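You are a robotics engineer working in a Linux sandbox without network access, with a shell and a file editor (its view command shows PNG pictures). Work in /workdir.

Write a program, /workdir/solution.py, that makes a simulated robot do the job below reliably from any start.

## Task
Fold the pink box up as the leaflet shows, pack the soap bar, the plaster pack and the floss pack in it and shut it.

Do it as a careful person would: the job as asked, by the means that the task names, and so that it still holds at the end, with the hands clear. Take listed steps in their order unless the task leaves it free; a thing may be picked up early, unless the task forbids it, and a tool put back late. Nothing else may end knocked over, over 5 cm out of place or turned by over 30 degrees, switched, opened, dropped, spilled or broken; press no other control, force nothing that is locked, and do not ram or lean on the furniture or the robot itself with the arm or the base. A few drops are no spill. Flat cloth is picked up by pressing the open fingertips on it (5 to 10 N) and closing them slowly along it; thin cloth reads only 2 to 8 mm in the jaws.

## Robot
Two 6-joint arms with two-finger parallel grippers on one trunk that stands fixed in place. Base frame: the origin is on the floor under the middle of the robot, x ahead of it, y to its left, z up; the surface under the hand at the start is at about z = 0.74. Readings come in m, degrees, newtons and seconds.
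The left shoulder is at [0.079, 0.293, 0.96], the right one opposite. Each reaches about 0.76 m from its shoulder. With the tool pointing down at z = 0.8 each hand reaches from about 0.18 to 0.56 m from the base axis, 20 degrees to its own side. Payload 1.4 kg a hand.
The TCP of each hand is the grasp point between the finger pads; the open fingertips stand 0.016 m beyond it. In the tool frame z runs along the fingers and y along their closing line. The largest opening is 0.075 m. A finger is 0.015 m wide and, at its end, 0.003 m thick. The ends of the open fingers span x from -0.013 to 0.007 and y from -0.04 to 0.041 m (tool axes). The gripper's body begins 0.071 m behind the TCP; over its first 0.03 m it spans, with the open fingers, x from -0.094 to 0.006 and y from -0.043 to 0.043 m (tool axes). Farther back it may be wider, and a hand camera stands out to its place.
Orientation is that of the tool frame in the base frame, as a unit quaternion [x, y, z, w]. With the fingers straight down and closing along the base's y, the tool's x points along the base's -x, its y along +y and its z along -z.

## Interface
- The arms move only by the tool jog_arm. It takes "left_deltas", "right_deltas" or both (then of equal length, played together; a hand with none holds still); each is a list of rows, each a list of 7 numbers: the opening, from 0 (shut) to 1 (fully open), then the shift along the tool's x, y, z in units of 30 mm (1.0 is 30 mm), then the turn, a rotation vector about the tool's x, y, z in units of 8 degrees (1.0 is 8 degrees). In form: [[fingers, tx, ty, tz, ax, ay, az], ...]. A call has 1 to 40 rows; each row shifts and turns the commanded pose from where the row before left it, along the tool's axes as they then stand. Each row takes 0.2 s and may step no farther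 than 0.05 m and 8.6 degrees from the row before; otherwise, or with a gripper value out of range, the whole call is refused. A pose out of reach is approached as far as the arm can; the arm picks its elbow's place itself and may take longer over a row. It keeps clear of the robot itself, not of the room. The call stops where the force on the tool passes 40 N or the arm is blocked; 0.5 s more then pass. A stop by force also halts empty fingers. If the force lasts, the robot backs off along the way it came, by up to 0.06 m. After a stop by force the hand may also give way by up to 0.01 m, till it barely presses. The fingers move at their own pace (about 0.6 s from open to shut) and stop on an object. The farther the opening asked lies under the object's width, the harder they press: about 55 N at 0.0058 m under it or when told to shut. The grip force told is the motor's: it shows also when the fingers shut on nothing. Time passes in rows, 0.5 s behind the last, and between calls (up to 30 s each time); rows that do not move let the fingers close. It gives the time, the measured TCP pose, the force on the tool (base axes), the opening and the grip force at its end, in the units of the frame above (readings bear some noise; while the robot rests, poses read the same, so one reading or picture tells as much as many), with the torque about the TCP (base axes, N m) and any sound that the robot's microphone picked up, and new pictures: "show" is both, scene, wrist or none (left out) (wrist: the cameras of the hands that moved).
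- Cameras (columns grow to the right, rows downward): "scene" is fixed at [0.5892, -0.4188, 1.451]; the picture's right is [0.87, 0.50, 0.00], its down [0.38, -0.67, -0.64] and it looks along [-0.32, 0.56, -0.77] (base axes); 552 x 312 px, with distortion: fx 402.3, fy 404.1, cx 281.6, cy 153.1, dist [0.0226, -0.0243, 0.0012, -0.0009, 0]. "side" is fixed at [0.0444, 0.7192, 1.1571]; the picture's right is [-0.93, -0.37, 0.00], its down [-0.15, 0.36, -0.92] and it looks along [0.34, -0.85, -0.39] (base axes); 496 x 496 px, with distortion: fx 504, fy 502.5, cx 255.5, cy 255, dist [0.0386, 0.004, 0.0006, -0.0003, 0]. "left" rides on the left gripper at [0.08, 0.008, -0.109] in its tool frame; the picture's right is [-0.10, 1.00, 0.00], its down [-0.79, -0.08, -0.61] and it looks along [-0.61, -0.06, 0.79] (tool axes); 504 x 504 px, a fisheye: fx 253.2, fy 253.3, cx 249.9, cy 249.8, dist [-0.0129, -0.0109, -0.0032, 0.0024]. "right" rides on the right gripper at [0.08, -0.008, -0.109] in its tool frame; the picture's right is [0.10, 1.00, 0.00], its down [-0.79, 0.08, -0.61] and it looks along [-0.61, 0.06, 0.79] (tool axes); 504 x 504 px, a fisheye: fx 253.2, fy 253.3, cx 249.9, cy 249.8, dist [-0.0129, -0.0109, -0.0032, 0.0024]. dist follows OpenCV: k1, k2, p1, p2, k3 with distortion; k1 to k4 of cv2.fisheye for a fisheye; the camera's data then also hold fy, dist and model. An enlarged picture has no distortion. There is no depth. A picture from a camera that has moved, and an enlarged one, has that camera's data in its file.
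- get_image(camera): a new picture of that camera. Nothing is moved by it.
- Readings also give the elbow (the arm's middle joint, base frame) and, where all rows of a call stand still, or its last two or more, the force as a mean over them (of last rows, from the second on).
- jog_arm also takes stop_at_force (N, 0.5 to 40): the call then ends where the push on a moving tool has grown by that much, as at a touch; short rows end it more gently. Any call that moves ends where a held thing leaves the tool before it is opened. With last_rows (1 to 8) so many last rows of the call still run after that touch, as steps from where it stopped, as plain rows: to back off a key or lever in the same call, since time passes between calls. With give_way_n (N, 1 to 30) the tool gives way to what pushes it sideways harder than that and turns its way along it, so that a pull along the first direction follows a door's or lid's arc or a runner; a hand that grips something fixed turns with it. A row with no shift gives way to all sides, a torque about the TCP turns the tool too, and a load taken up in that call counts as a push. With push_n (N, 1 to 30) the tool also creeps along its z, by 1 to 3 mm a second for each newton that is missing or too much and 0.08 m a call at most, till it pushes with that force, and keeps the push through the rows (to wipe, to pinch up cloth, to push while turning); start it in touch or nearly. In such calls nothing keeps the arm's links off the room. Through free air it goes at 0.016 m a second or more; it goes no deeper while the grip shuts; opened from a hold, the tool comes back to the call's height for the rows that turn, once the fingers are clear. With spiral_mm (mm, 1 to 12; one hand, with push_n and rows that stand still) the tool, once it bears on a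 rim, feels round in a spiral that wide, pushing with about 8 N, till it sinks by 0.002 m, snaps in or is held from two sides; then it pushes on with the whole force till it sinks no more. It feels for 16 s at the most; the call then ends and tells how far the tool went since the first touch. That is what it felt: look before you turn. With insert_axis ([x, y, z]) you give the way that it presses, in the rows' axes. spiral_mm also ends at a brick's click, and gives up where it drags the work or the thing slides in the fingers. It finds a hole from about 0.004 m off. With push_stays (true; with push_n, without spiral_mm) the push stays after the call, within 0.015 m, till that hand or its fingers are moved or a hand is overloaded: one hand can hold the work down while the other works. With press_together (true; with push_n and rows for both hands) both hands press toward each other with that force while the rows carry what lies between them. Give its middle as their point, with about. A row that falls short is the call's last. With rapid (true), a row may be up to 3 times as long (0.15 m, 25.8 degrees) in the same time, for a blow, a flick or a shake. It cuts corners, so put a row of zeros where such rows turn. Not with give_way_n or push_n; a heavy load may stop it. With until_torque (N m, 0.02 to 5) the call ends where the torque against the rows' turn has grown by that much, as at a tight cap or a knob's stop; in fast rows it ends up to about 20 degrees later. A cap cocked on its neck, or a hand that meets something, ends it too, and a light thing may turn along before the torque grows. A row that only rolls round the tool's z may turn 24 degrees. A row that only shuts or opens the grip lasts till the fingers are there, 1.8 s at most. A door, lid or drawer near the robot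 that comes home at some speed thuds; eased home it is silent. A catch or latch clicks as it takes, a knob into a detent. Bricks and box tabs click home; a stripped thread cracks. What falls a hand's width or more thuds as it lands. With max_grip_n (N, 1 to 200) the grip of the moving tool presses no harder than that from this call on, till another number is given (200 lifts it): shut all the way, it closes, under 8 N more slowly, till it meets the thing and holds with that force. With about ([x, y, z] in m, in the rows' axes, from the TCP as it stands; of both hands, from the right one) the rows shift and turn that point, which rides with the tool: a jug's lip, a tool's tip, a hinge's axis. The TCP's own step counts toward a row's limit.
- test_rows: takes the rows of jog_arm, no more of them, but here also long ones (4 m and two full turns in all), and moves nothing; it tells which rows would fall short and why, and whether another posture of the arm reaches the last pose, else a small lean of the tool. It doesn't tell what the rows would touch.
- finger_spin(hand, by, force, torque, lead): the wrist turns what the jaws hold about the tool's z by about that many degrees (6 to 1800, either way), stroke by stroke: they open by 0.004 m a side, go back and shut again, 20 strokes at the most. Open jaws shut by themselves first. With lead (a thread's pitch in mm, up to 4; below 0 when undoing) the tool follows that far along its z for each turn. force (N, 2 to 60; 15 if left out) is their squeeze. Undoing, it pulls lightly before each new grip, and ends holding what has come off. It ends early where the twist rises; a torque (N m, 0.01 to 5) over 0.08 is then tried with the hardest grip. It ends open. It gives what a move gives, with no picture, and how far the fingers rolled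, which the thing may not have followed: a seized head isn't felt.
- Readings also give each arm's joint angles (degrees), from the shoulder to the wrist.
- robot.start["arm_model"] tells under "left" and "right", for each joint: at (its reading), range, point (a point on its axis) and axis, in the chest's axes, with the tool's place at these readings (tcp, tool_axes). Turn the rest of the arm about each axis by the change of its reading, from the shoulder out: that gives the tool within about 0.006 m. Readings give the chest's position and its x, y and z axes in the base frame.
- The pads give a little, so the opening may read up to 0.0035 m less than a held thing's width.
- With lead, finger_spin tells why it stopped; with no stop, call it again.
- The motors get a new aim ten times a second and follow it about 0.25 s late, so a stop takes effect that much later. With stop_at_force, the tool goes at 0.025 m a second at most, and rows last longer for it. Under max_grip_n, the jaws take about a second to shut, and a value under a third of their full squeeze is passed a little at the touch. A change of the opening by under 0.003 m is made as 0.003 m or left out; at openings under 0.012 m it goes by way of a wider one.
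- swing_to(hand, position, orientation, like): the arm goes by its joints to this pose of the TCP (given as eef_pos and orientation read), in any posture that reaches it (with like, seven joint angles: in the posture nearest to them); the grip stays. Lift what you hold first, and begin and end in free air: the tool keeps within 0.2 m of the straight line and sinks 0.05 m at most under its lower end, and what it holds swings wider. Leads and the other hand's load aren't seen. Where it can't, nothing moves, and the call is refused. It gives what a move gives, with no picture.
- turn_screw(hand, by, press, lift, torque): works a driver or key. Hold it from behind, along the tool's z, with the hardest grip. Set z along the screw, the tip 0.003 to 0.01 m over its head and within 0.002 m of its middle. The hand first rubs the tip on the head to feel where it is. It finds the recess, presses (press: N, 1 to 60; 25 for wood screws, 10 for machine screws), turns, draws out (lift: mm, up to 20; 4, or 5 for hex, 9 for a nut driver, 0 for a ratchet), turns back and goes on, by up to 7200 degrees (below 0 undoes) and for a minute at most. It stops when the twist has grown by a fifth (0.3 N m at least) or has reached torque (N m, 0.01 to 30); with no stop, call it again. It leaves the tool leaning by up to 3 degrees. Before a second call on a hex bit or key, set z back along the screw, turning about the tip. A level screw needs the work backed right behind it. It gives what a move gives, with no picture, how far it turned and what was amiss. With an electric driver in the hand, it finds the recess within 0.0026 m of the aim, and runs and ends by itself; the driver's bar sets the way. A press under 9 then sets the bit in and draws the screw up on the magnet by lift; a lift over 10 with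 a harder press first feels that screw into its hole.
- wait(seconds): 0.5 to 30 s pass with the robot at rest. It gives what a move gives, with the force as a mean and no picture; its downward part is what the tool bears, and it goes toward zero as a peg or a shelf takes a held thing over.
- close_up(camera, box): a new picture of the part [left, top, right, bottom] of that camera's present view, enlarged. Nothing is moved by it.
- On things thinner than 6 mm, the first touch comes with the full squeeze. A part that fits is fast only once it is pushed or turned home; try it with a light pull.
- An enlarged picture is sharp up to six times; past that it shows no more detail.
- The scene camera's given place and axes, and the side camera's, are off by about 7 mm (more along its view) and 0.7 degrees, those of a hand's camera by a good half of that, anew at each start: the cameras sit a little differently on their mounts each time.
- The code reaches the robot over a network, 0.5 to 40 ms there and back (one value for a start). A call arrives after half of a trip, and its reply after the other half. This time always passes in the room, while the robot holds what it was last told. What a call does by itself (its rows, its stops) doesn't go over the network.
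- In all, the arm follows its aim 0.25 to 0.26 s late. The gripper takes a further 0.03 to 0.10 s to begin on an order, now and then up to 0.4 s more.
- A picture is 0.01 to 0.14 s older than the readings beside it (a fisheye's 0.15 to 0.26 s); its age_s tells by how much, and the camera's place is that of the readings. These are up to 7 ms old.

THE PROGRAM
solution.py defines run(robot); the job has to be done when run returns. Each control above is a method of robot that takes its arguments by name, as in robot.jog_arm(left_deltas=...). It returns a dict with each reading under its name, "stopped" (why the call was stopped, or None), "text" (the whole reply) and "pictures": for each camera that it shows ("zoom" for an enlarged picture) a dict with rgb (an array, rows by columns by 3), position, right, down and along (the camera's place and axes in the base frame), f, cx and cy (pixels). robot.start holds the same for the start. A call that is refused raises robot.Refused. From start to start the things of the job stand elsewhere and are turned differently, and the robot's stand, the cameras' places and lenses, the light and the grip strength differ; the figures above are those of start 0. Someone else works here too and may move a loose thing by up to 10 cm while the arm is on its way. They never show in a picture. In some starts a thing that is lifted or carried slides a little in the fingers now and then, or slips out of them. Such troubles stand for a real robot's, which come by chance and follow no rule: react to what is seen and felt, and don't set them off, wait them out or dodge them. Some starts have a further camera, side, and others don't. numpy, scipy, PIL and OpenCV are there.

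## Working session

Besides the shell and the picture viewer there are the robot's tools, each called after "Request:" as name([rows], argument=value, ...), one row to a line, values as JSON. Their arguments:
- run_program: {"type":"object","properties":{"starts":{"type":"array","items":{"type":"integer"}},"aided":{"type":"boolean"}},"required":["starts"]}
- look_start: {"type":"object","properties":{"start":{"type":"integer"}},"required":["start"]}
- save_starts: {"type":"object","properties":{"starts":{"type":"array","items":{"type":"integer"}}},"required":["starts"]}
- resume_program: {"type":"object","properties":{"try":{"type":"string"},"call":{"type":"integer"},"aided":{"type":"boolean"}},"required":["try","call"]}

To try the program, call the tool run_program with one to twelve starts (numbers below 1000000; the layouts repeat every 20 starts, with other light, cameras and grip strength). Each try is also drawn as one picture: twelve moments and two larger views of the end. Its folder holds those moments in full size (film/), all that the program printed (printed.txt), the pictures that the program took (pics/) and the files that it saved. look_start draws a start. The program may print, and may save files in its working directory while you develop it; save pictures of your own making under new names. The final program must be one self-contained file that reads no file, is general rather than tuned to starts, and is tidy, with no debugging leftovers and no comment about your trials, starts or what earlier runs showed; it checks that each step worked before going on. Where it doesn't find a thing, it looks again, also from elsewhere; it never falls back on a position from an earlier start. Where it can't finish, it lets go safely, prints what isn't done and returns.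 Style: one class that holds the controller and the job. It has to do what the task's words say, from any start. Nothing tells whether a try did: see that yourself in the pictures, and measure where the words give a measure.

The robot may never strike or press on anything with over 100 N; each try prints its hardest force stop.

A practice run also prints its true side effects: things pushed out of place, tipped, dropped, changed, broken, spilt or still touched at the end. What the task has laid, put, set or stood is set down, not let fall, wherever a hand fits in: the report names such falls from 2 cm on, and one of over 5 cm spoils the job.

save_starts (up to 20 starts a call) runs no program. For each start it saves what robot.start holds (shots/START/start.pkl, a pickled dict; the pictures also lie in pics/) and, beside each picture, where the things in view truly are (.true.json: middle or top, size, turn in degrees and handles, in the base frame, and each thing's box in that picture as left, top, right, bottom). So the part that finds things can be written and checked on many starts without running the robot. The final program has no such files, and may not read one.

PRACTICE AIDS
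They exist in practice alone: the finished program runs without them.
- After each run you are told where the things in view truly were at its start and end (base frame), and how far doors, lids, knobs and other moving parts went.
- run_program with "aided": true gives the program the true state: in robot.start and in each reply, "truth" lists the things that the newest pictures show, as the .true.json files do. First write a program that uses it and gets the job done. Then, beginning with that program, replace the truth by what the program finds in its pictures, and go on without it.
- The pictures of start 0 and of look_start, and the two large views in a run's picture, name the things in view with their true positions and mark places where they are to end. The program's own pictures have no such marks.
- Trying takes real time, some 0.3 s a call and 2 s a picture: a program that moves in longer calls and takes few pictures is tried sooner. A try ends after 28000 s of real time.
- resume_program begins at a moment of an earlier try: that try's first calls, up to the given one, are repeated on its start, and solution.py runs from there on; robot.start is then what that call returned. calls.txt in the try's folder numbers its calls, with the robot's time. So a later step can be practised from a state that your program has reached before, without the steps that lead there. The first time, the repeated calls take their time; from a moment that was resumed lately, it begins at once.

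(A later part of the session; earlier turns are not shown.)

```bash
cd /workdir; cat src/10_arm.py; cat src/20_see.py
```

```text
class BoxPacker:
    """Controller for the two arms, estimator of the box and of the arms' errors, and the job itself."""

    def __init__(self, robot):
        self.robot = robot
        self.reading = robot.start
        self.model = robot.start["arm_model"]
        self.chest = frame(robot.start["chest position"], np.array(robot.start["chest axes"]).T)
        self.command = {hand: self.read_pose(hand) for hand in HANDS}
        self.opening = {hand: OPENING for hand in HANDS}
        self.joints = {hand: self.read_joints(hand) for hand in HANDS}
        self.slack = {hand: np.zeros(6) for hand in HANDS}
        self.mount = {hand: np.linalg.inv(self.read_pose(hand)) @ given_camera(robot.start["pictures"][hand])
                      for hand in HANDS}
        self.state = np.zeros(STATES)
        spread = np.zeros(STATES)
        spread[BOX] = 0.01, 0.01, 0.003, 0.03
        for hand in HANDS:
            for kind, values in ARM_PRIOR.items():
                spread[ARM[hand][kind]] = values
        for place in FIXED.values():
            spread[place] = [0.006] * 3 + [0.01] * 3
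        self.covariance = np.diag(spread ** 2)

    # ---------------------------------------------------------------- kinematics

    def read_pose(self, hand):
        return frame(self.reading[hand + "_eef_pos"], Rotation.from_quat(self.reading[hand + "_orientation"]).as_matrix())

    def read_joints(self, hand):
        return np.radians(self.reading[hand + "_joint angles"])[JOINTS]

    def forward(self, hand, joints):
        """Tool pose, and a point on and the direction of each joint's axis."""
        model = self.model[hand]
        pose, points, axes = self.chest, [], []
        for angle, j in zip(joints, JOINTS):
            point, axis = np.array(model["point"][j]), unit(model["axis"][j])
            points.append(carry(pose, point))
            axes.append(pose[:3, :3] @ axis)
            rotation = exp_turn(axis * (angle - np.radians(model["at"][j])))
            pose = pose @ frame(point - rotation @ point, rotation)
        return pose @ frame(model["tcp"], np.array(model["tool_axes"]).T), np.array(points), np.array(axes)

    def inverse(self, hand, pose, seed):
        """Joint angles near the seed that give the pose; None where there are none."""
        joints = np.array(seed)
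        for _ in range(25):
            now, points, axes = self.forward(hand, joints)
            miss = np.r_[pose[:3, 3] - now[:3, 3], log_turn(pose[:3, :3] @ now[:3, :3].T)]
            if np.abs(miss).max() < 2e-4:
                return joints
            jacobian = np.vstack([np.cross(axes, now[:3, 3] - points).T, axes.T])
            step = np.linalg.solve(jacobian.T @ jacobian + 1e-5 * np.eye(6), jacobian.T @ miss)
            joints = joints + step * min(1.0, 0.5 / np.abs(step).max())
        return None

    def joint_room(self, hand, joints):
        """Degrees left to the nearest joint limit; the stretched elbow counts as one."""
        if joints is None:
            return -90.0
        low, high = np.array(self.model[hand]["range"], float)[JOINTS].T
        low[2] = max(low[2], 20.0)
        return min((np.degrees(joints) - low).min(), (high - np.degrees(joints)).min())

    def error_factors(self, hand, joints):
        """What each kind of joint error is multiplied by in this posture."""
        tool, points, axes = self.forward(hand, joints)
        masses = [(1.4, points[1:3].mean(0)), (1.0, points[2:4].mean(0)), (0.45, points[4]), (0.4, points[5]),
                  (0.7, carry(tool, [-0.04, 0, -0.1]))]
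        torque = np.array([sum(mass * 9.81 * np.cross(UP, centre - points[j]) @ axes[j]
                               for mass, centre in masses[max(j - 1, 0):]) for j in range(6)])
        middle = np.radians([35, 35, 90, 35, 90, 0])
        return {"zero": np.ones(6), "gain": joints - middle, "sag": torque - [0, 10, 5, 0, 0, 0],
                "play": self.slack[hand], "local": np.ones(6)}

    def true_tool(self, hand, joints, about=None):
        """Where the tool truly is at these joint readings.

        With about (a point in the tool frame) also the derivative of its shift and turn by the state.
        """
        places, factors = ARM[hand], self.error_factors(hand, joints)
        tool, points, axes = self.forward(hand, joints + sum(self.state[places[k]] * f for k, f in factors.items()))
        foot = frame(points[0], np.eye(3))
        tool = foot @ nudge(self.state[places["foot"]]) @ np.linalg.inv(foot) @ tool
        if about is None:
            return tool
        point = carry(tool, about)
        by_joint = np.vstack([np.cross(axes, point - points).T, axes.T])
        derivative = np.zeros((6, STATES))
        for kind, factor in factors.items():
            derivative[:, places[kind]] = by_joint * factor
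        derivative[:, places["foot"]] = np.block([[np.eye(3), -skew(point - points[0])], [np.zeros((3, 3)), np.eye(3)]])
        return tool, derivative

    def tool(self, hand):
        return self.true_tool(hand, self.joints[hand])

    def as_read(self, hand, pose, seed):
        """The reading, and its joint angles, at which the tool truly stands at this pose."""
        aim, joints = pose, seed
        for _ in range(2):
            joints = self.inverse(hand, aim, joints)
            if joints is None:
                return aim, None
            aim = pose @ np.linalg.inv(self.true_tool(hand, joints)) @ self.forward(hand, joints)[0]
        return aim, self.inverse(hand, aim, joints)

    def travelled(self, hand, joints):
        """Note a change of posture: the gears' play goes to one side, and local errors are forgotten."""
        change = joints - self.joints[hand]
        self.joints[hand] = joints
        self.slack[hand] = np.clip(self.slack[hand] - change / 0.005, -1, 1)
        place, keep = ARM[hand]["local"], np.exp(-np.linalg.norm(change) / 1.0)
        self.state[place] *= keep
        self.covariance[place] *= keep
        self.covariance[:, place] *= keep
        self.covariance[place, place] += np.diag((1 - keep ** 2) * np.square(ARM_PRIOR["local"]))

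    def reach(self, hand, pose):
        """Joint angles for a true pose, whatever the arm's present posture; None where there are none."""
        foot = self.forward(hand, self.joints[hand])[1][0]
        bearing = np.arctan2(pose[1, 3] - foot[1], pose[0, 3] - foot[0])
        twist = (bearing - np.arctan2(-pose[1, 0], -pose[0, 0]) + np.pi) % (2 * np.pi) - np.pi
        joints = self.as_read(hand, pose, np.r_[self.facing(hand, bearing, twist)])[1]
        return joints if self.joint_room(hand, joints) > 2 else None

    def leaning(self, hand, pose):
        """The pose, leaned away from the arm's foot by as little as brings it within reach."""
        across = np.cross(pose[:3, 3] - self.forward(hand, self.joints[hand])[1][0], UP)
        for lean in (0, 5, 10, 15, 20, 25, 30, 40, 50, -10, -20):
            leaned = frame(pose[:3, 3], turn(across, lean) @ pose[:3, :3])
            if self.reach(hand, leaned) is not None:
                return leaned
        raise Failed(f"the {hand} arm cannot reach {np.round(pose[:3, 3], 3)}")

    # ---------------------------------------------------------------- motion

    def take_reading(self, reply):
        self.reading = reply
        for hand in HANDS:
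            joints = self.inverse(hand, self.read_pose(hand), self.read_joints(hand))
            self.travelled(hand, self.read_joints(hand) if joints is None else joints)

    def wait(self, seconds):
        self.take_reading(self.robot.wait(seconds=seconds))

    def jog(self, steps, **options):
        """Command each hand's list of (pose as read, opening), one a row. Returns whether all rows ran."""
        for first in range(0, len(next(iter(steps.values()))), 40):
            rows = {hand: [] for hand in steps}
            for hand in steps:
                for pose, width in steps[hand][first:first + 40]:
                    step = np.linalg.inv(self.command[hand]) @ pose
                    shift, twist = step[:3, 3], log_turn(step[:3, :3])
                    rows[hand].append([float(v) for v in (width / OPENING, *(shift / 0.03), *(np.degrees(twist) / 8))])
                    self.command[hand], self.opening[hand] = self.command[hand] @ nudge(np.r_[shift, twist]), width
            reply = self.robot.jog_arm(**{hand + "_deltas": rows[hand] for hand in steps}, **options)
            self.take_reading(reply)
            if reply["stopped"] or "out of reach" in reply["text"]:
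                self.command.update({hand: self.read_pose(hand) for hand in steps})
                return False
        return True

    def command_for(self, hand, aim):
        """The command under which the soft joints come to rest at the aim, pressing as it asks."""
        pose, joints = self.as_read(hand, aim.pose, self.joints[hand])
        if self.joint_room(hand, joints) < 0.5:
            raise Failed(f"the {hand} arm cannot reach {np.round(aim.pose[:3, 3], 3)}")
        self.travelled(hand, joints)
        if not aim.pushes:
            return pose
        _, points, axes = self.forward(hand, joints)
        torque = sum(np.cross(axes, point - points) @ force for force, point in aim.pushes)
        return self.forward(hand, joints + torque * COMPLIANCE)[0]

    def move_both(self, plans, pace=30, **options):
        """Take the hands through their aims together, along straight lines, by at most pace (mm) a row."""
        steps = {hand: [(self.command[hand], self.opening[hand])] for hand in plans}
        for aims in zip(*plans.values()):
            legs = {hand: (*steps[hand][-1], self.command_for(hand, aim), aim.width) for hand, aim in zip(plans, aims)}
            gaps = np.array([gap(start, end) for start, _, end, _ in legs.values()])
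            count = max(1, int(np.ceil((gaps / [pace * MM, 8]).max())))
            for hand, (start, first, end, last) in legs.items():
                steps[hand] += [(between(start, end, share), last if min(first, last) == 0 else first + share * (last - first))
                                for share in np.arange(1, count + 1) / count]
        return self.jog({hand: rows[1:] for hand, rows in steps.items()}, **options)

    def move(self, hand, aims, pace=30, **options):
        return self.move_both({hand: aims}, pace, **options)

    def settle(self, hand, aim, within=0.7 * MM):
        """Work against the joints' friction until the tool rests at the aim."""
        for _ in range(3):
            miss = aim.pose[:3, 3] - self.tool(hand)[:3, 3]
            if np.linalg.norm(miss) < within:
                return
            shifted = frame(np.clip(miss, -6 * MM, 6 * MM), np.eye(3)) @ self.command[hand]
            self.jog({hand: [(shifted, self.opening[hand])]})

    def jaws(self, hand, width, force=200):
        """Open or shut the fingers, squeezing with no more than the force. Returns the opening reached."""
        self.jog({hand: [(self.command[hand], width)]}, max_grip_n=force)
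        return self.width(hand)

    def width(self, hand):
        return self.reading[hand + "_width"] / MM

    def raised(self, hand, pose, height):
        rise = max(0.0, self.state[2] + height * MM - pose[2, 3])
        return self.leaning(hand, frame(UP * rise, np.eye(3)) @ pose)

    def travel(self, hand, aim, height=120):
        """Go up to the height, across by the joints, and down to the aim."""
        here = self.tool(hand)
        start, end = self.raised(hand, here, height), self.raised(hand, aim.pose, height)
        first, last = self.reach(hand, start), self.reach(hand, end)
        count = max(1, int(np.ceil(np.abs(last - first).max() / 0.25)))
        across = [self.true_tool(hand, first + (last - first) * k / count) for k in range(1, count + 1)]
        aims = [Aim(start, self.opening[hand], ())] + [Aim(pose, aim.width, ()) for pose in across] + [aim]
        if not self.move(hand, aims, 45):
            raise Failed(f"the {hand} arm was stopped on its way")

    def ease(self, hand, rise=20):
        """Stop pressing where the hand now is, then lift it."""
        here = self.tool(hand)
        self.move(hand, [Aim(frame(UP * up * MM, np.eye(3)) @ here, self.opening[hand], ()) for up in (3, rise)], 20)

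    def park(self, hand, height=120):
        side = 1 if hand == "left" else -1
        pose = frame([0.29, side * 0.36, self.state[2] + 0.24], stance(-side * 45, 5))
        self.travel(hand, Aim(pose, self.opening[hand], ()), height)

    def aim(self, point, axes, width, finger=0, force=None):
        """Aim that puts a fingertip (1 or -1; 0 for their middle) at a point of the box frame and presses there."""
        box = box_frame(self.state)
        tip = np.array([2, finger * width / 2, 15.5])
        pose = box @ frame((point - axes @ tip) * MM, axes) @ np.diag([1, np.sign(self.state[HANDED]), 1, 1])
        pushes = () if force is None else ((box[:3, :3] @ force, carry(box, np.multiply(point, MM))),)
        return Aim(pose, width, pushes)

    def fingertip(self, hand, finger=0):
        """Where a fingertip is in the box frame."""
        tip = np.array([2, np.sign(self.state[HANDED]) * finger * self.width(hand) / 2, 15.5]) * MM
        return carry(np.linalg.inv(box_frame(self.state)) @ self.tool(hand), tip) / MM

    # ---------------------------------------------------------------- estimation

    def absorb(self, derivative, miss, noise):
        """Kalman update with measurements that miss their prediction by this much."""
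        spread = derivative @ self.covariance @ derivative.T + np.diag(np.square(noise) * np.ones(len(miss)))
        gain = np.linalg.solve(spread, derivative @ self.covariance).T
        self.state += gain @ miss
        self.covariance -= gain @ spread @ gain.T

    def camera(self, name, picture):
        """A camera's true pose, and the derivative of its shift and turn by the state."""
        if name in FIXED:
            given, error = given_camera(picture), self.state[FIXED[name]]
            derivative = np.zeros((6, STATES))
            derivative[:, FIXED[name]] = np.eye(6)
            return frame(given[:3, 3] + error[:3], exp_turn(error[3:]) @ given[:3, :3]), derivative
        mount = self.mount[name] @ nudge(self.state[ARM[name]["mount"]])
        tool, derivative = self.true_tool(name, self.joints[name], about=mount[:3, 3])
        pose = tool @ mount
        derivative[:, ARM[name]["mount"]] = np.kron(np.eye(2), pose[:3, :3])
        return pose, derivative

    def find_fingertips(self, hand, picture):
        """Learn how the hand's camera sits on its mount from where it shows the open fingertips."""
        bright = picture["rgb"].max(-1).astype(np.float32)
        along, across = np.arange(-26, 16, 0.25), np.arange(-18, 18, 0.25)
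        place = ARM[hand]["mount"]
        for side in (-1, 1):
            tip = np.array([4.5 * MM, side * (self.reading[hand + "_width"] / 2 + 1.2 * MM), 16.5 * MM])
            mount = self.mount[hand] @ nudge(self.state[place])
            pixel = project(picture, mount, tip)
            ahead = unit(pixel - project(picture, mount, tip + np.array([0, side, -10]) * MM))
            aside = np.array([-ahead[1], ahead[0]])
            patch = sample(bright, pixel + along[:, None, None] * ahead + across[None, :, None] * aside)
            dark, light = np.percentile(patch, [4, 70])
            labels = cv2.connectedComponents((patch < (dark + light) / 2).astype(np.uint8))[1]
            if light < 1.6 * dark or not labels[0].any():
                continue
            finger = labels == np.bincount(labels[0][labels[0] > 0]).argmax()
            end = np.nonzero(finger.any(1))[0].max()
            near_end = finger[max(end - 12, 0):end - 4]
            if end < 20 or end > len(along) - 4 or near_end.sum(1).max() > 40:
                continue
            seen = pixel + along[end] * ahead + (near_end * across).sum() / near_end.sum() * aside
            derivative = np.zeros((2, STATES))
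            derivative[:, place] = np.array([project(picture, mount @ nudge(1e-4 * e), tip) - pixel for e in np.eye(6)]).T / 1e-4
            self.absorb(derivative, seen - pixel, 0.5)

    def visible_rims(self, shape, camera):
        """Sample points on the rims of the panels' faces that the camera sees."""
        poses, _ = panel_poses(shape)
        eye = camera[:3, 3]
        parts = []
        for index, (name, (points, normals, joined)) in enumerate(RIMS.items()):
            facing = np.sign(carry(np.linalg.inv(poses[name]), eye)[2])
            keep = joined == ""
            parts.append((np.full(keep.sum(), index), points[keep] + facing * CARD / 2 * UP, normals[keep]))
        owner, points, normals = (np.concatenate(column) for column in zip(*parts))
        stack = np.array(list(poses.values()))[owner]
        room = np.einsum("nij,nj->ni", stack[:, :3, :3], points) + stack[:, :3, 3]
        seen = np.ones(len(owner), bool)
        for index, name in enumerate(PANELS):
            back = np.linalg.inv(poses[name])
            local, origin = carry(back, room), carry(back, eye)
            behind = (local[:, 2] * np.sign(origin[2]) < -CARD) & (owner != index)
            share = local[:, 2] / (local[:, 2] - origin[2] + 1e-12)
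            seen &= ~(behind & on_panel(name, local + share[:, None] * (origin - local), 1.5 * MM))
        return owner[seen], points[seen], normals[seen]

    @staticmethod
    def rim_pixels(picture, camera, shape, owner, points):
        """Pixels of panel points and their derivative by the camera's pose and the box's shape."""
        poses, axes = panel_poses(shape)
        stack = np.array(list(poses.values()))[owner]
        room = np.einsum("nij,nj->ni", stack[:, :3, :3], points) + stack[:, :3, 3]
        pixels = project(picture, camera, room)
        by_point = np.stack([project(picture, camera, room + 1e-5 * e) - pixels for e in np.eye(3)], -1) / 1e-5
        motion = np.zeros((len(room), 3, 6 + SHAPE))
        motion[:, :, :3], motion[:, :, 6:9] = -np.eye(3), np.eye(3)
        for k, e in enumerate(np.eye(3)):
            motion[:, :, 3 + k] = -np.cross(e, room - camera[:3, 3])
        motion[:, :, 9] = np.cross(UP, room - shape[:3])
        for index, name in enumerate(PANELS):
            rows = owner == index
            while name != "base":
                motion[rows, :, 6 + FOLD[name]] = np.cross(axes[name][1], room[rows] - axes[name][0])
                name = PANELS[name][0]
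        return pixels, by_point @ motion

    @staticmethod
    def match_rims(layers, pixels, normals, reach):
        """Offset along each normal of the step from pink card to something else; nan where none shows."""
        offsets = np.arange(-reach - 4, reach + 4.01, 0.5)
        pinkness, light, redness = (sample(layer, pixels[:, None] + normals[:, None] * offsets[:, None]) for layer in layers)
        fits = (pinkness[:, :-16] > 0.07) & (pinkness[:, 16:] < 0.05) & (light[:, 16:] > 0.65 * light[:, :-16])
        step = np.nan_to_num(np.where(fits, redness[:, 6:-10] - redness[:, 10:-6], 0))
        rows, best = np.arange(len(step)), step.argmax(1)
        inside = np.clip(best, 1, step.shape[1] - 2)
        a, b, c = (step[rows, inside + k] for k in (-1, 0, 1))
        fine = np.clip(0.5 * (a - c) / np.minimum(a - 2 * b + c, -1e-6), -0.5, 0.5)
        return np.where((b > 8) & (best == inside), offsets[8:-8][inside] + 0.5 * fine, np.nan)

    def fit_picture(self, name, picture):
        """Fit the box's outline to a picture and update the state. Returns how many rim points agreed."""
        rgb = cv2.GaussianBlur(picture["rgb"].astype(np.float32), (0, 0), 0.7)
        redness = rgb[..., 0] - rgb[..., 1]
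        layers = redness / (rgb[..., 0] + rgb[..., 1] + 20), rgb.mean(-1), redness
        start, derivative = self.camera(name, picture)
        link = np.vstack([derivative, np.eye(SHAPE, STATES)])
        prior = link @ self.covariance @ link.T + np.diag([0.0003 ** 2] * 3 + [0.001 ** 2] * 3 + [1e-10] * SHAPE)
        firmness = np.linalg.inv(prior)
        change = np.zeros(6 + SHAPE)

        def placed():
            return frame(start[:3, 3] + change[:3], exp_turn(change[3:6]) @ start[:3, :3]), self.state[:SHAPE] + change[6:]

        for reach in (30, 20, 12, 6, 4, 3):
            camera, shape = placed()
            owner, points, outward = self.visible_rims(shape, camera)
            pixels, _ = self.rim_pixels(picture, camera, shape, owner, points)
            along = self.rim_pixels(picture, camera, shape, owner, points + MM * np.cross(UP, outward))[0] - pixels
            out = self.rim_pixels(picture, camera, shape, owner, points + MM * outward)[0] - pixels
            normals = np.c_[along[:, 1], -along[:, 0]] / (np.linalg.norm(along, axis=1)[:, None] + 1e-9)
            normals *= np.sign((normals * out).sum(1))[:, None]
            found = self.match_rims(layers, pixels, normals, reach)
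            good = np.isfinite(found)
            if good.sum() < 20:
                return 0
            owner, points, normals, targets = owner[good], points[good], normals[good], (pixels + found[:, None] * normals)[good]
            for _ in range(4):
                pixels, slope = self.rim_pixels(picture, *placed(), owner, points)
                miss, slope = ((targets - pixels) * normals).sum(1), np.einsum("ni,nij->nj", normals, slope)
                width = max(0.7, reach / 5)
                weight = 1 / (1 + (miss / width) ** 2) / (1.5 * width) ** 2
                evidence = slope.T @ (slope * weight[:, None])
                change += np.linalg.solve(evidence + firmness, slope.T @ (weight * miss) - firmness @ change)
        gain = self.covariance @ link.T @ firmness
        self.state += gain @ change
        self.covariance -= gain @ (prior - np.linalg.inv(evidence + firmness)) @ gain.T
        self.covariance = (self.covariance + self.covariance.T) / 2
        return int((np.abs(miss) < 1).sum())

    def look(self, name):
        picture = self.robot.get_image(camera=name)["pictures"][name]
        self.fit_picture(name, picture)
        return picture
```

```bash
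cd /workdir; cat dev/harness.py dev/tail.py; cat mock.py; cat showtrue.py; cat handfit.py | head -60
```

```text
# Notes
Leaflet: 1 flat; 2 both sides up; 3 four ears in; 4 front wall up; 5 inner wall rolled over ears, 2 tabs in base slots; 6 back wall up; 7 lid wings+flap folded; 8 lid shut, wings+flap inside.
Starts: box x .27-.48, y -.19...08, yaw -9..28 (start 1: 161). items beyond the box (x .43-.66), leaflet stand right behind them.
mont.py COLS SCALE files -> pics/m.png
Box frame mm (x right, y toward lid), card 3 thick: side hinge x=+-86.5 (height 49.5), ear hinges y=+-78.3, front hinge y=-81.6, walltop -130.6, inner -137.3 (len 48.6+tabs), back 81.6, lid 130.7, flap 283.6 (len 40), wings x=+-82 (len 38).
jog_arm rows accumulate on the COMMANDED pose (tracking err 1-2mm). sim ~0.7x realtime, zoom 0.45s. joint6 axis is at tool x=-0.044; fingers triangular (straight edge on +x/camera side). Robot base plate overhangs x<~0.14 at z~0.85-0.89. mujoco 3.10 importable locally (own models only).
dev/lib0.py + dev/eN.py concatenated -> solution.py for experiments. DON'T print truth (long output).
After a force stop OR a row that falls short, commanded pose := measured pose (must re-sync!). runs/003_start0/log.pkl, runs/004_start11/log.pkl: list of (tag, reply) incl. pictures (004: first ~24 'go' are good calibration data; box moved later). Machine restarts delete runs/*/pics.

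import pickle, time
np.set_printoptions(precision=1, suppress=True, linewidth=190)
X,Y=np.eye(3)[:2]
DOWN=np.diag([-1.,1,-1])
SHORT={'right side':'RS','left side':'LS','right front ear':'RF','left front ear':'LF','right back ear':'RB','left back ear':'LB','front wall':'FW','wall top':'WT','inner wall':'IW','back wall':'BW','lid':'LID','right lid wing':'RW','left lid wing':'LW','lid flap':'FL'}
class Dev(BoxPacker):
    def truth(s,r=None):
        return {t['name'].replace('pink box ',''):t for t in (r or s.reading).get('truth',[])}
    def say(s,tag,h=None):
        t=s.truth();b=t.get('pink box')
        o='%5.1f %s:'%(s.reading['time'],tag)
        if h:
            T=np.linalg.inv(s.box())@s.tool(h);o+=' tcp%s F%s cmd-rd%s'%(T[:3,3]*1000,np.array(s.reading[h+'_force']),(s.command[h][:3,3]-s.read_pose(h)[:3,3])*1000)
        if b:o+=' box%s %s t%s'%(b['centre'],b['yaw'],b['tilt'])
        o+=' '+' '.join('%s%.0f'%(SHORT[k],t[k]['now']) for k in SHORT if k in t and abs(t[k]['now'])>0.5)
        ex=[l for l in s.reading['text'].split('\n') if not l.startswith(('left_','right_','chest','time','stops so','left joints','right joints'))]
        print(o,*ex)
    def box_from_truth(s):
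        t=s.truth(s.robot.start)['pink box'];s.state[:4]=t['centre'][0],t['centre'][1],0.74,np.radians(t['yaw'])
    def zoom(s,cam,P,w):
        p=s.robot.start['pictures'][cam] if cam in s.robot.start['pictures'] else s.pics[cam]
        c=given_camera(p);u=project(p,c,np.array(P));k=p['f']*w/((P-c[:3,3])@c[:3,2])/2;H,W=p['rgb'].shape[:2];ky=k*H/W
        r=s.robot.close_up(camera=cam,box=[int(max(0,u[0]-k)),int(max(0,u[1]-ky)),int(min(W,u[0]+k)),int(min(H,u[1]+ky))]);return r
    def at(s,p,R,tip=(0,0,0)):
        return s.box()@frame(np.array(p)*MM-R@np.array(tip)*MM,R)
    def calibrate(s):
        park={h:frame([0.33,sg*0.3,0.93],DOWN) for h,sg in(('left',1),('right',-1))}
        for h in HANDS:s.move(h,[park[h]],0.045)
        for h,sg in(('left',1),('right',-1)):
            for i,(x,y,z,yaw,lean) in enumerate([(20,sg*30,120,-sg*40,-15),(0,sg*60,70,-sg*90,-25),(-50,-sg*20,70,-sg*90,-20),(70,0,70,-sg*80,-30),(0,sg*40,80,0,-10)]):
                s.move(h,[s.at([x,y,z],turn(UP,yaw)@turn(Y,lean)@DOWN)],0.045)
                a=s.tool(h);p=s.robot.get_image(camera=h)['pictures'][h]
                if i<3:s.find_fingertips(h,p)
                n=s.fit_picture(h,p);print(h,n,'shift',(s.tool(h)-a)[:3,3]*1000,'box',s.state[:3]*1000,np.degrees(s.state[3]).round(2),'mount',s.state[ARM[h]['mount']]*1000)
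            s.move(h,[park[h]],0.045)
    def jog(s,hand,aims,**k):
        r=super().jog(hand,aims,**k)
        s.__dict__.setdefault('jlog',[]).append((hand,s.command[hand].copy(),{k:v for k,v in s.reading.items() if k not in('pictures','truth','text')}))
        return r
    def ckpt(s,tag):
        d={k:v for k,v in s.__dict__.items() if k not in('robot',)}
        d['start0']=s.robot.start
        pickle.dump(d,open('ck_%s.pkl'%tag,'wb'));print('CKPT',tag,'call',s.robot.n)
class Count:
    def __init__(s,r,n=0): s.r=r;s.n=n;s.start=r.start;s.Refused=r.Refused;s.log=[]
    def __getattr__(s,k):
        def f(**kw):
            s.n+=1;return getattr(s.r,k)(**kw)
        return f
def fresh(robot,cls=None):
    s=(cls or Dev)(Count(robot));return s
def resume(robot,path,n=0,cls=None):
    d=pickle.load(open('/workdir/runs/'+path+'.pkl','rb'));s=object.__new__(cls or Dev);st=d.pop('start0');s.__dict__.update(d);s.robot=Count(robot,n);s.robot.start=st
    if type(robot).__name__=='Mock':
        robot.r=dict(s.reading);robot.bind(s)
    return s


_run=run
def run(robot):
    try: _run(robot)
    finally:
        if type(robot).__name__!='Mock': print(' '*2600)
import pickle,sys,json,glob,numpy as np
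from scipy.spatial.transform import Rotation as Rot
from showtrue import truth
class Mock:
    class Refused(Exception): pass
    def __init__(s,n):
        s.start=pickle.load(open(f'/workdir/shots/{n}/start.pkl','rb'));s.start['truth']=list(truth(n).values());s.r=dict(s.start);s.t=0;s.trace=[]
    def bind(s,job): s.job=job;s.P={h:job.read_pose(h) for h in('left','right')};s.q={h:job.read_joints(h) for h in s.P}
    def jog_arm(s,left_deltas=None,right_deltas=None,**k):
        import solution as S
        r=dict(s.r);r['pictures']={}
        for h,rows in(('left',left_deltas),('right',right_deltas)):
            for w in rows or []:
                assert np.linalg.norm(w[1:4])*.03<=0.05 and np.linalg.norm(w[4:])*8<=8.6,w
                s.P[h]=s.P[h]@S.nudge(np.r_[np.array(w[1:4])*.03,np.radians(w[4:])*8]);q=s.job.inverse(h,s.P[h],s.q[h])
                if s.job.joint_room(h,q)<0: print('MOCK: limit',h,s.P[h][:3,3]*1000,None if q is None else np.degrees(q))
                if q is not None:s.q[h]=q
                r[h+'_width']=w[0]*.075;s.t+=.2;s.trace.append((h,s.P[h].copy(),w[0]*.075))
            r[h+'_eef_pos']=s.P[h][:3,3].tolist();r[h+'_orientation']=Rot.from_matrix(s.P[h][:3,:3]).as_quat().tolist();r[h+'_joint angles']=np.insert(np.degrees(s.q[h]),2,0).tolist()
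        s.t+=.5;r['time']=s.t;s.r=r;return r
    def wait(s,seconds): s.t+=seconds;return s.r
    def get_image(s,camera):
        p=dict(s.start['pictures'][camera]);p['rgb']=p['rgb']*0+100;return {'pictures':{camera:p},'text':'','stopped':None}
    def close_up(s,camera,box): return {'pictures':{'zoom':s.get_image(camera)['pictures'][camera]}}
def job(n,cls='Dev'):
    import solution as S
    m=Mock(n);j=getattr(S,cls)(m);m.bind(j);return j
if __name__=='__main__':
    import solution as S
    m=Mock(int(sys.argv[1]));init=S.BoxPacker.__init__
    def i2(self,robot): init(self,robot);m.bind(self)
    S.BoxPacker.__init__=i2
    S.run(m);print('mock time',m.t)
import json,glob,pickle,sys
import numpy as np
def truth(s):
    d={}
    for f in sorted(glob.glob(f'shots/{s}/pics/*.true.json')):
        for t in json.load(open(f))['things']:
            t.pop('box',None); d[t['name']]=t
    return d
if __name__=='__main__':
    allk={}
    for s in range(20):
        d=truth(s)
        st=pickle.load(open(f'shots/{s}/start.pkl','rb'))
        print(s, list(st['pictures']), st['chest position'])
        for k in d:
            allk.setdefault(k,s)
            if 'size' in d[k]: print('   ',k,d[k].get('centre',d[k].get('top')),d[k]['size'],d[k]['yaw'])
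    print(allk)
    st=pickle.load(open(f'shots/0/start.pkl','rb'))
    for k,v in st.items():
        if k!='pictures': print(k,v)
    print({k:(v if k!='rgb' else v.shape) for k,v in st['pictures']['left'].items()})
import pickle
from mock import *
from solution import *
from mont import mont
log=pickle.load(open('runs/003_start0/log.pkl','rb'))
def prism(levels):
    return np.array([(x,y,z) for z,xs,ys in levels for x in xs for y in ys],float)
def parts(w,sg=1):
    h=w/2;P=[]
    for s in(-1,1):
        def lv(z,x0,t,i=0): return (z,(x0,7),(s*(h+i),s*(h+t)))
        P+=[prism([lv(16,-3,2.5),lv(-18,-33,8)]),prism([lv(-18,-33,8),lv(-42,-62,19)]),prism([lv(-42,-62,19),lv(-54,-94,24),lv(-68,-94,24)])]
    P.append(prism([(z,(-94,6),(-43,43)) for z in(-62,-86)]))
    P.append(np.array([(-44+31*np.cos(a),31*np.sin(a),z) for a in np.arange(8)*np.pi/4+np.pi/8 for z in(-86,-190)]))
    P.append(prism([(z,(-94,-70),(-16,16)) for z in(-86,-112)]))
    P.append(prism([(z,(-15,80),(sg*8-5,sg*8+5)) for z in(-114,-125)]))
    P.append(prism([(z,(73,104),(sg*8-13,sg*8+13)) for z in(-103,-135)]))
    return P
from scipy.spatial import ConvexHull
ims=[];last=None
for t,r in log:
    if t=='go':last=r
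    if t=='zoom' and len(ims)<10:
        p=r['pictures']['zoom'];T=frame(last['left_eef_pos'],Rot.from_quat(last['left_orientation']).as_matrix())
        im=(255*(p['rgb'][...,::-1]/255.)**0.6).astype(np.uint8).copy()
        for P in parts(last['left_width']*1000):
            u=project(p,given_camera(p),carry(T,P*MM)+np.array(eval(sys.argv[1]))*MM);hull=cv2.convexHull(u.astype(np.float32)).astype(int)
            cv2.polylines(im,[hull],True,(0,255,0),1)
        ims.append(im)
mont([ims[i] for i in(0,3,4,5,7,8)],'pics/m.png',3,1.1)
```

```bash
cd /workdir; cat dev/e6.py dev/e8.py dev/e9.py; ls runs; nproc; free -g
```

```text
def run(robot):
    s=resume(robot,'008_start5/ck_cal',24);robot=s.robot
    F='right';w=62;y=0
    R=lambda a:turn(Y,-a)@turn(UP,90)@DOWN
    sg=np.sign((R(0)@Y)[0])
    for fz,grip in((26,17),):
        t2=np.array((2,sg*w/2,16));t1=np.array((2,-sg*w/2,16))
        s.opening[F]=w/75
        s.move(F,[s.at([139,y,50],R(-3),t2),s.at([139,y,12],R(-3),t2)]);s.look(F)
        s.move(F,[s.at([139,y,6],R(-3),t2)]);s.settle(F,s.at([139,y,6],R(-3),t2))
        s.move(F,[s.at([139,y,0],R(-3),t2)],0.004,[(-3*UP,t2*MM)]);s.say('down',F)
        p1=np.array([139-w,y,3])
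        s.move(F,[s.at(p1,R(-2.6),t1)],0.008,[(-6*UP,t2*MM),(-(fz-4)*UP,t1*MM)]);s.say('press',F)
        robot.close_up(camera=F,box=[130,130,370,370])
        s.set_opening(F,0.03,max_grip_n=grip);s.say('pinch %.1f'%(s.reading[F+'_width']*1000),F)
        w=s.reading[F+'_width']*1000;t1=np.array((2,-sg*w/2,16));t2=np.array((2,sg*w/2,16))
        p1=(carry(np.linalg.inv(s.box())@s.tool(F),t1*MM))*1000;p1[2]=3;print('p1',p1)
        for a in (10,18,26,34,42):
            s.move(F,[s.at(p1,R(a),t1)],0.01,[(-fz*UP,t1*MM),(4*UP,t2*MM)]);s.say('roll%d %.1f'%(a,s.reading[F+'_width']*1000),F)
            if s.reading[F+'_width']<0.035:break
        robot.close_up(camera=F,box=[130,130,370,370])
        s.move(F,[s.at(p1,R(a),t1)],0.01,[(-8*UP,t1*MM)])
        s.set_opening(F,0.075,show='scene');s.say('open',F)
        s.take_reading(robot.wait(seconds=3));s.say('wait',F)
        s.move(F,[s.at(p1+[0,0,70],R(20),t1)],0.01,show='scene');s.say('off',F);s.ckpt('up')
def run(robot):
    s=resume(robot,'013_start5/ck_up',87);robot=s.robot
    B,F='left','right'
    s.state[:4]+=[-0.012,0,0,np.radians(-1)];s.covariance[BOX,BOX]+=np.diag([.003,.003,0,.02])**2;s.state[FOLD['right side']]=np.radians(23)
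    s.opening[F]=1;s.jog(F,[s.command[F]],max_grip_n=200)
    RF=turn(UP,90)@turn(Y,-28)@DOWN;sg=np.sign((RF@Y)[0]);t2=np.array((5,sg*37.5,15));y=-60
    s.move(F,[s.at([140,y,60],RF,t2)]);s.look(F)
    RB=turn(UP,-90)@turn(Y,-33)@DOWN;tb=np.array((5,0,15));s.opening[B]=0
    s.move(B,[s.at([15,52,60],RB,tb),s.at([15,52,10],RB,tb)]);s.look(B)
    s.move(B,[s.at([15,52,3],RB,tb)],0.01,[(-25*UP,tb*MM)]);s.say('hold',B)
    s.ckpt('hold')
    def tip(a):
        c,n=np.cos(np.radians(a)),np.sin(np.radians(a))
        return np.array([88+49*c,y,max(49*n-10,3)]) if a<=90 else np.array([86.5+39*c+1.5*n,y,1.5+39*n-1.5*c])
    def push(a):
        c,n=np.cos(np.radians(a)),np.sin(np.radians(a));r=np.clip((70-a)/30,0,1)*4
        return [(s.box()[:3,:3]@(4*np.array([-n,0,c])-r*np.array([c,0,n])),t2*MM)]
    now=23
    for top in (90,120,150,170):
        s.move(F,[s.at([tip(now)[0]+10,y,60],RF,t2),s.at(tip(now)+[8,0,0],RF,t2)],0.02);s.look(F)
        for a in list(np.arange(now,top,20))+[top]:
            s.move(F,[s.at(tip(a),RF,t2)],0.006,push(a));s.say('a%d'%a,F)
        robot.close_up(camera=F,box=[100,100,400,400])
        s.move(F,[s.at(tip(a),RF,t2) for a in np.linspace(top,max(top-60,45),5)],0.006);s.say('back',F)
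        s.move(F,[s.at([150,y,65],RF,t2)],0.01);s.say('off',F)
        s.take_reading(robot.wait(seconds=5));s.look(F);s.say('wait',F)
        now=s.truth().get('right side',{}).get('now',top/2);s.state[FOLD['right side']]=np.radians(now);s.ckpt('t%d'%top)
def run(robot):
    s=resume(robot,'014_start5/ck_t170',143);robot=s.robot
    B,F='left','right'
    RF=turn(UP,90)@turn(Y,-28)@DOWN;sg=np.sign((RF@Y)[0]);t2=np.array((5,sg*37.5,15));y=-60
    def tip(a):
        c,n=np.cos(np.radians(a)),np.sin(np.radians(a))
        return np.array([88+49*c,y,max(49*n-10,3)]) if a<=90 else np.array([86.5+39*c+1.5*n,y,1.5+39*n-1.5*c])
    def push(a):
        c,n=np.cos(np.radians(a)),np.sin(np.radians(a));r=np.clip((70-a)/30,0,1)*4
        return [(s.box()[:3,:3]@(4*np.array([-n,0,c])-r*np.array([c,0,n])),t2*MM)]
    for hold in (0,10,30):
        s.move(F,[s.at([120,y,60],RF,t2),s.at([115,y,40],RF,t2)],0.02)
        for a in (90,115,140):
            s.move(F,[s.at(tip(a),RF,t2)],0.006,push(a));s.say('a%d'%a,F)
        if hold:s.take_reading(robot.wait(seconds=hold))
        s.move(F,[s.at(tip(a),RF,t2) for a in np.linspace(135,90,5)],0.006);s.say('back',F)
        s.move(F,[s.at([130,y,55],RF,t2)],0.01);s.say('off',F)
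        s.take_reading(robot.wait(seconds=30));s.look(F);s.say('wait',F)
    s.ckpt('set')
002_start1
003_start0
004_start11
005_start9
006_start5
007_start5
008_start5
009_start5
010_start5
011_start5
012_start5
013_start5
014_start5
015_start5
2
               total        used        free      shared  buff/cache   available
Mem:               3           0           3           0           0           3
Swap:              0           0           0
```

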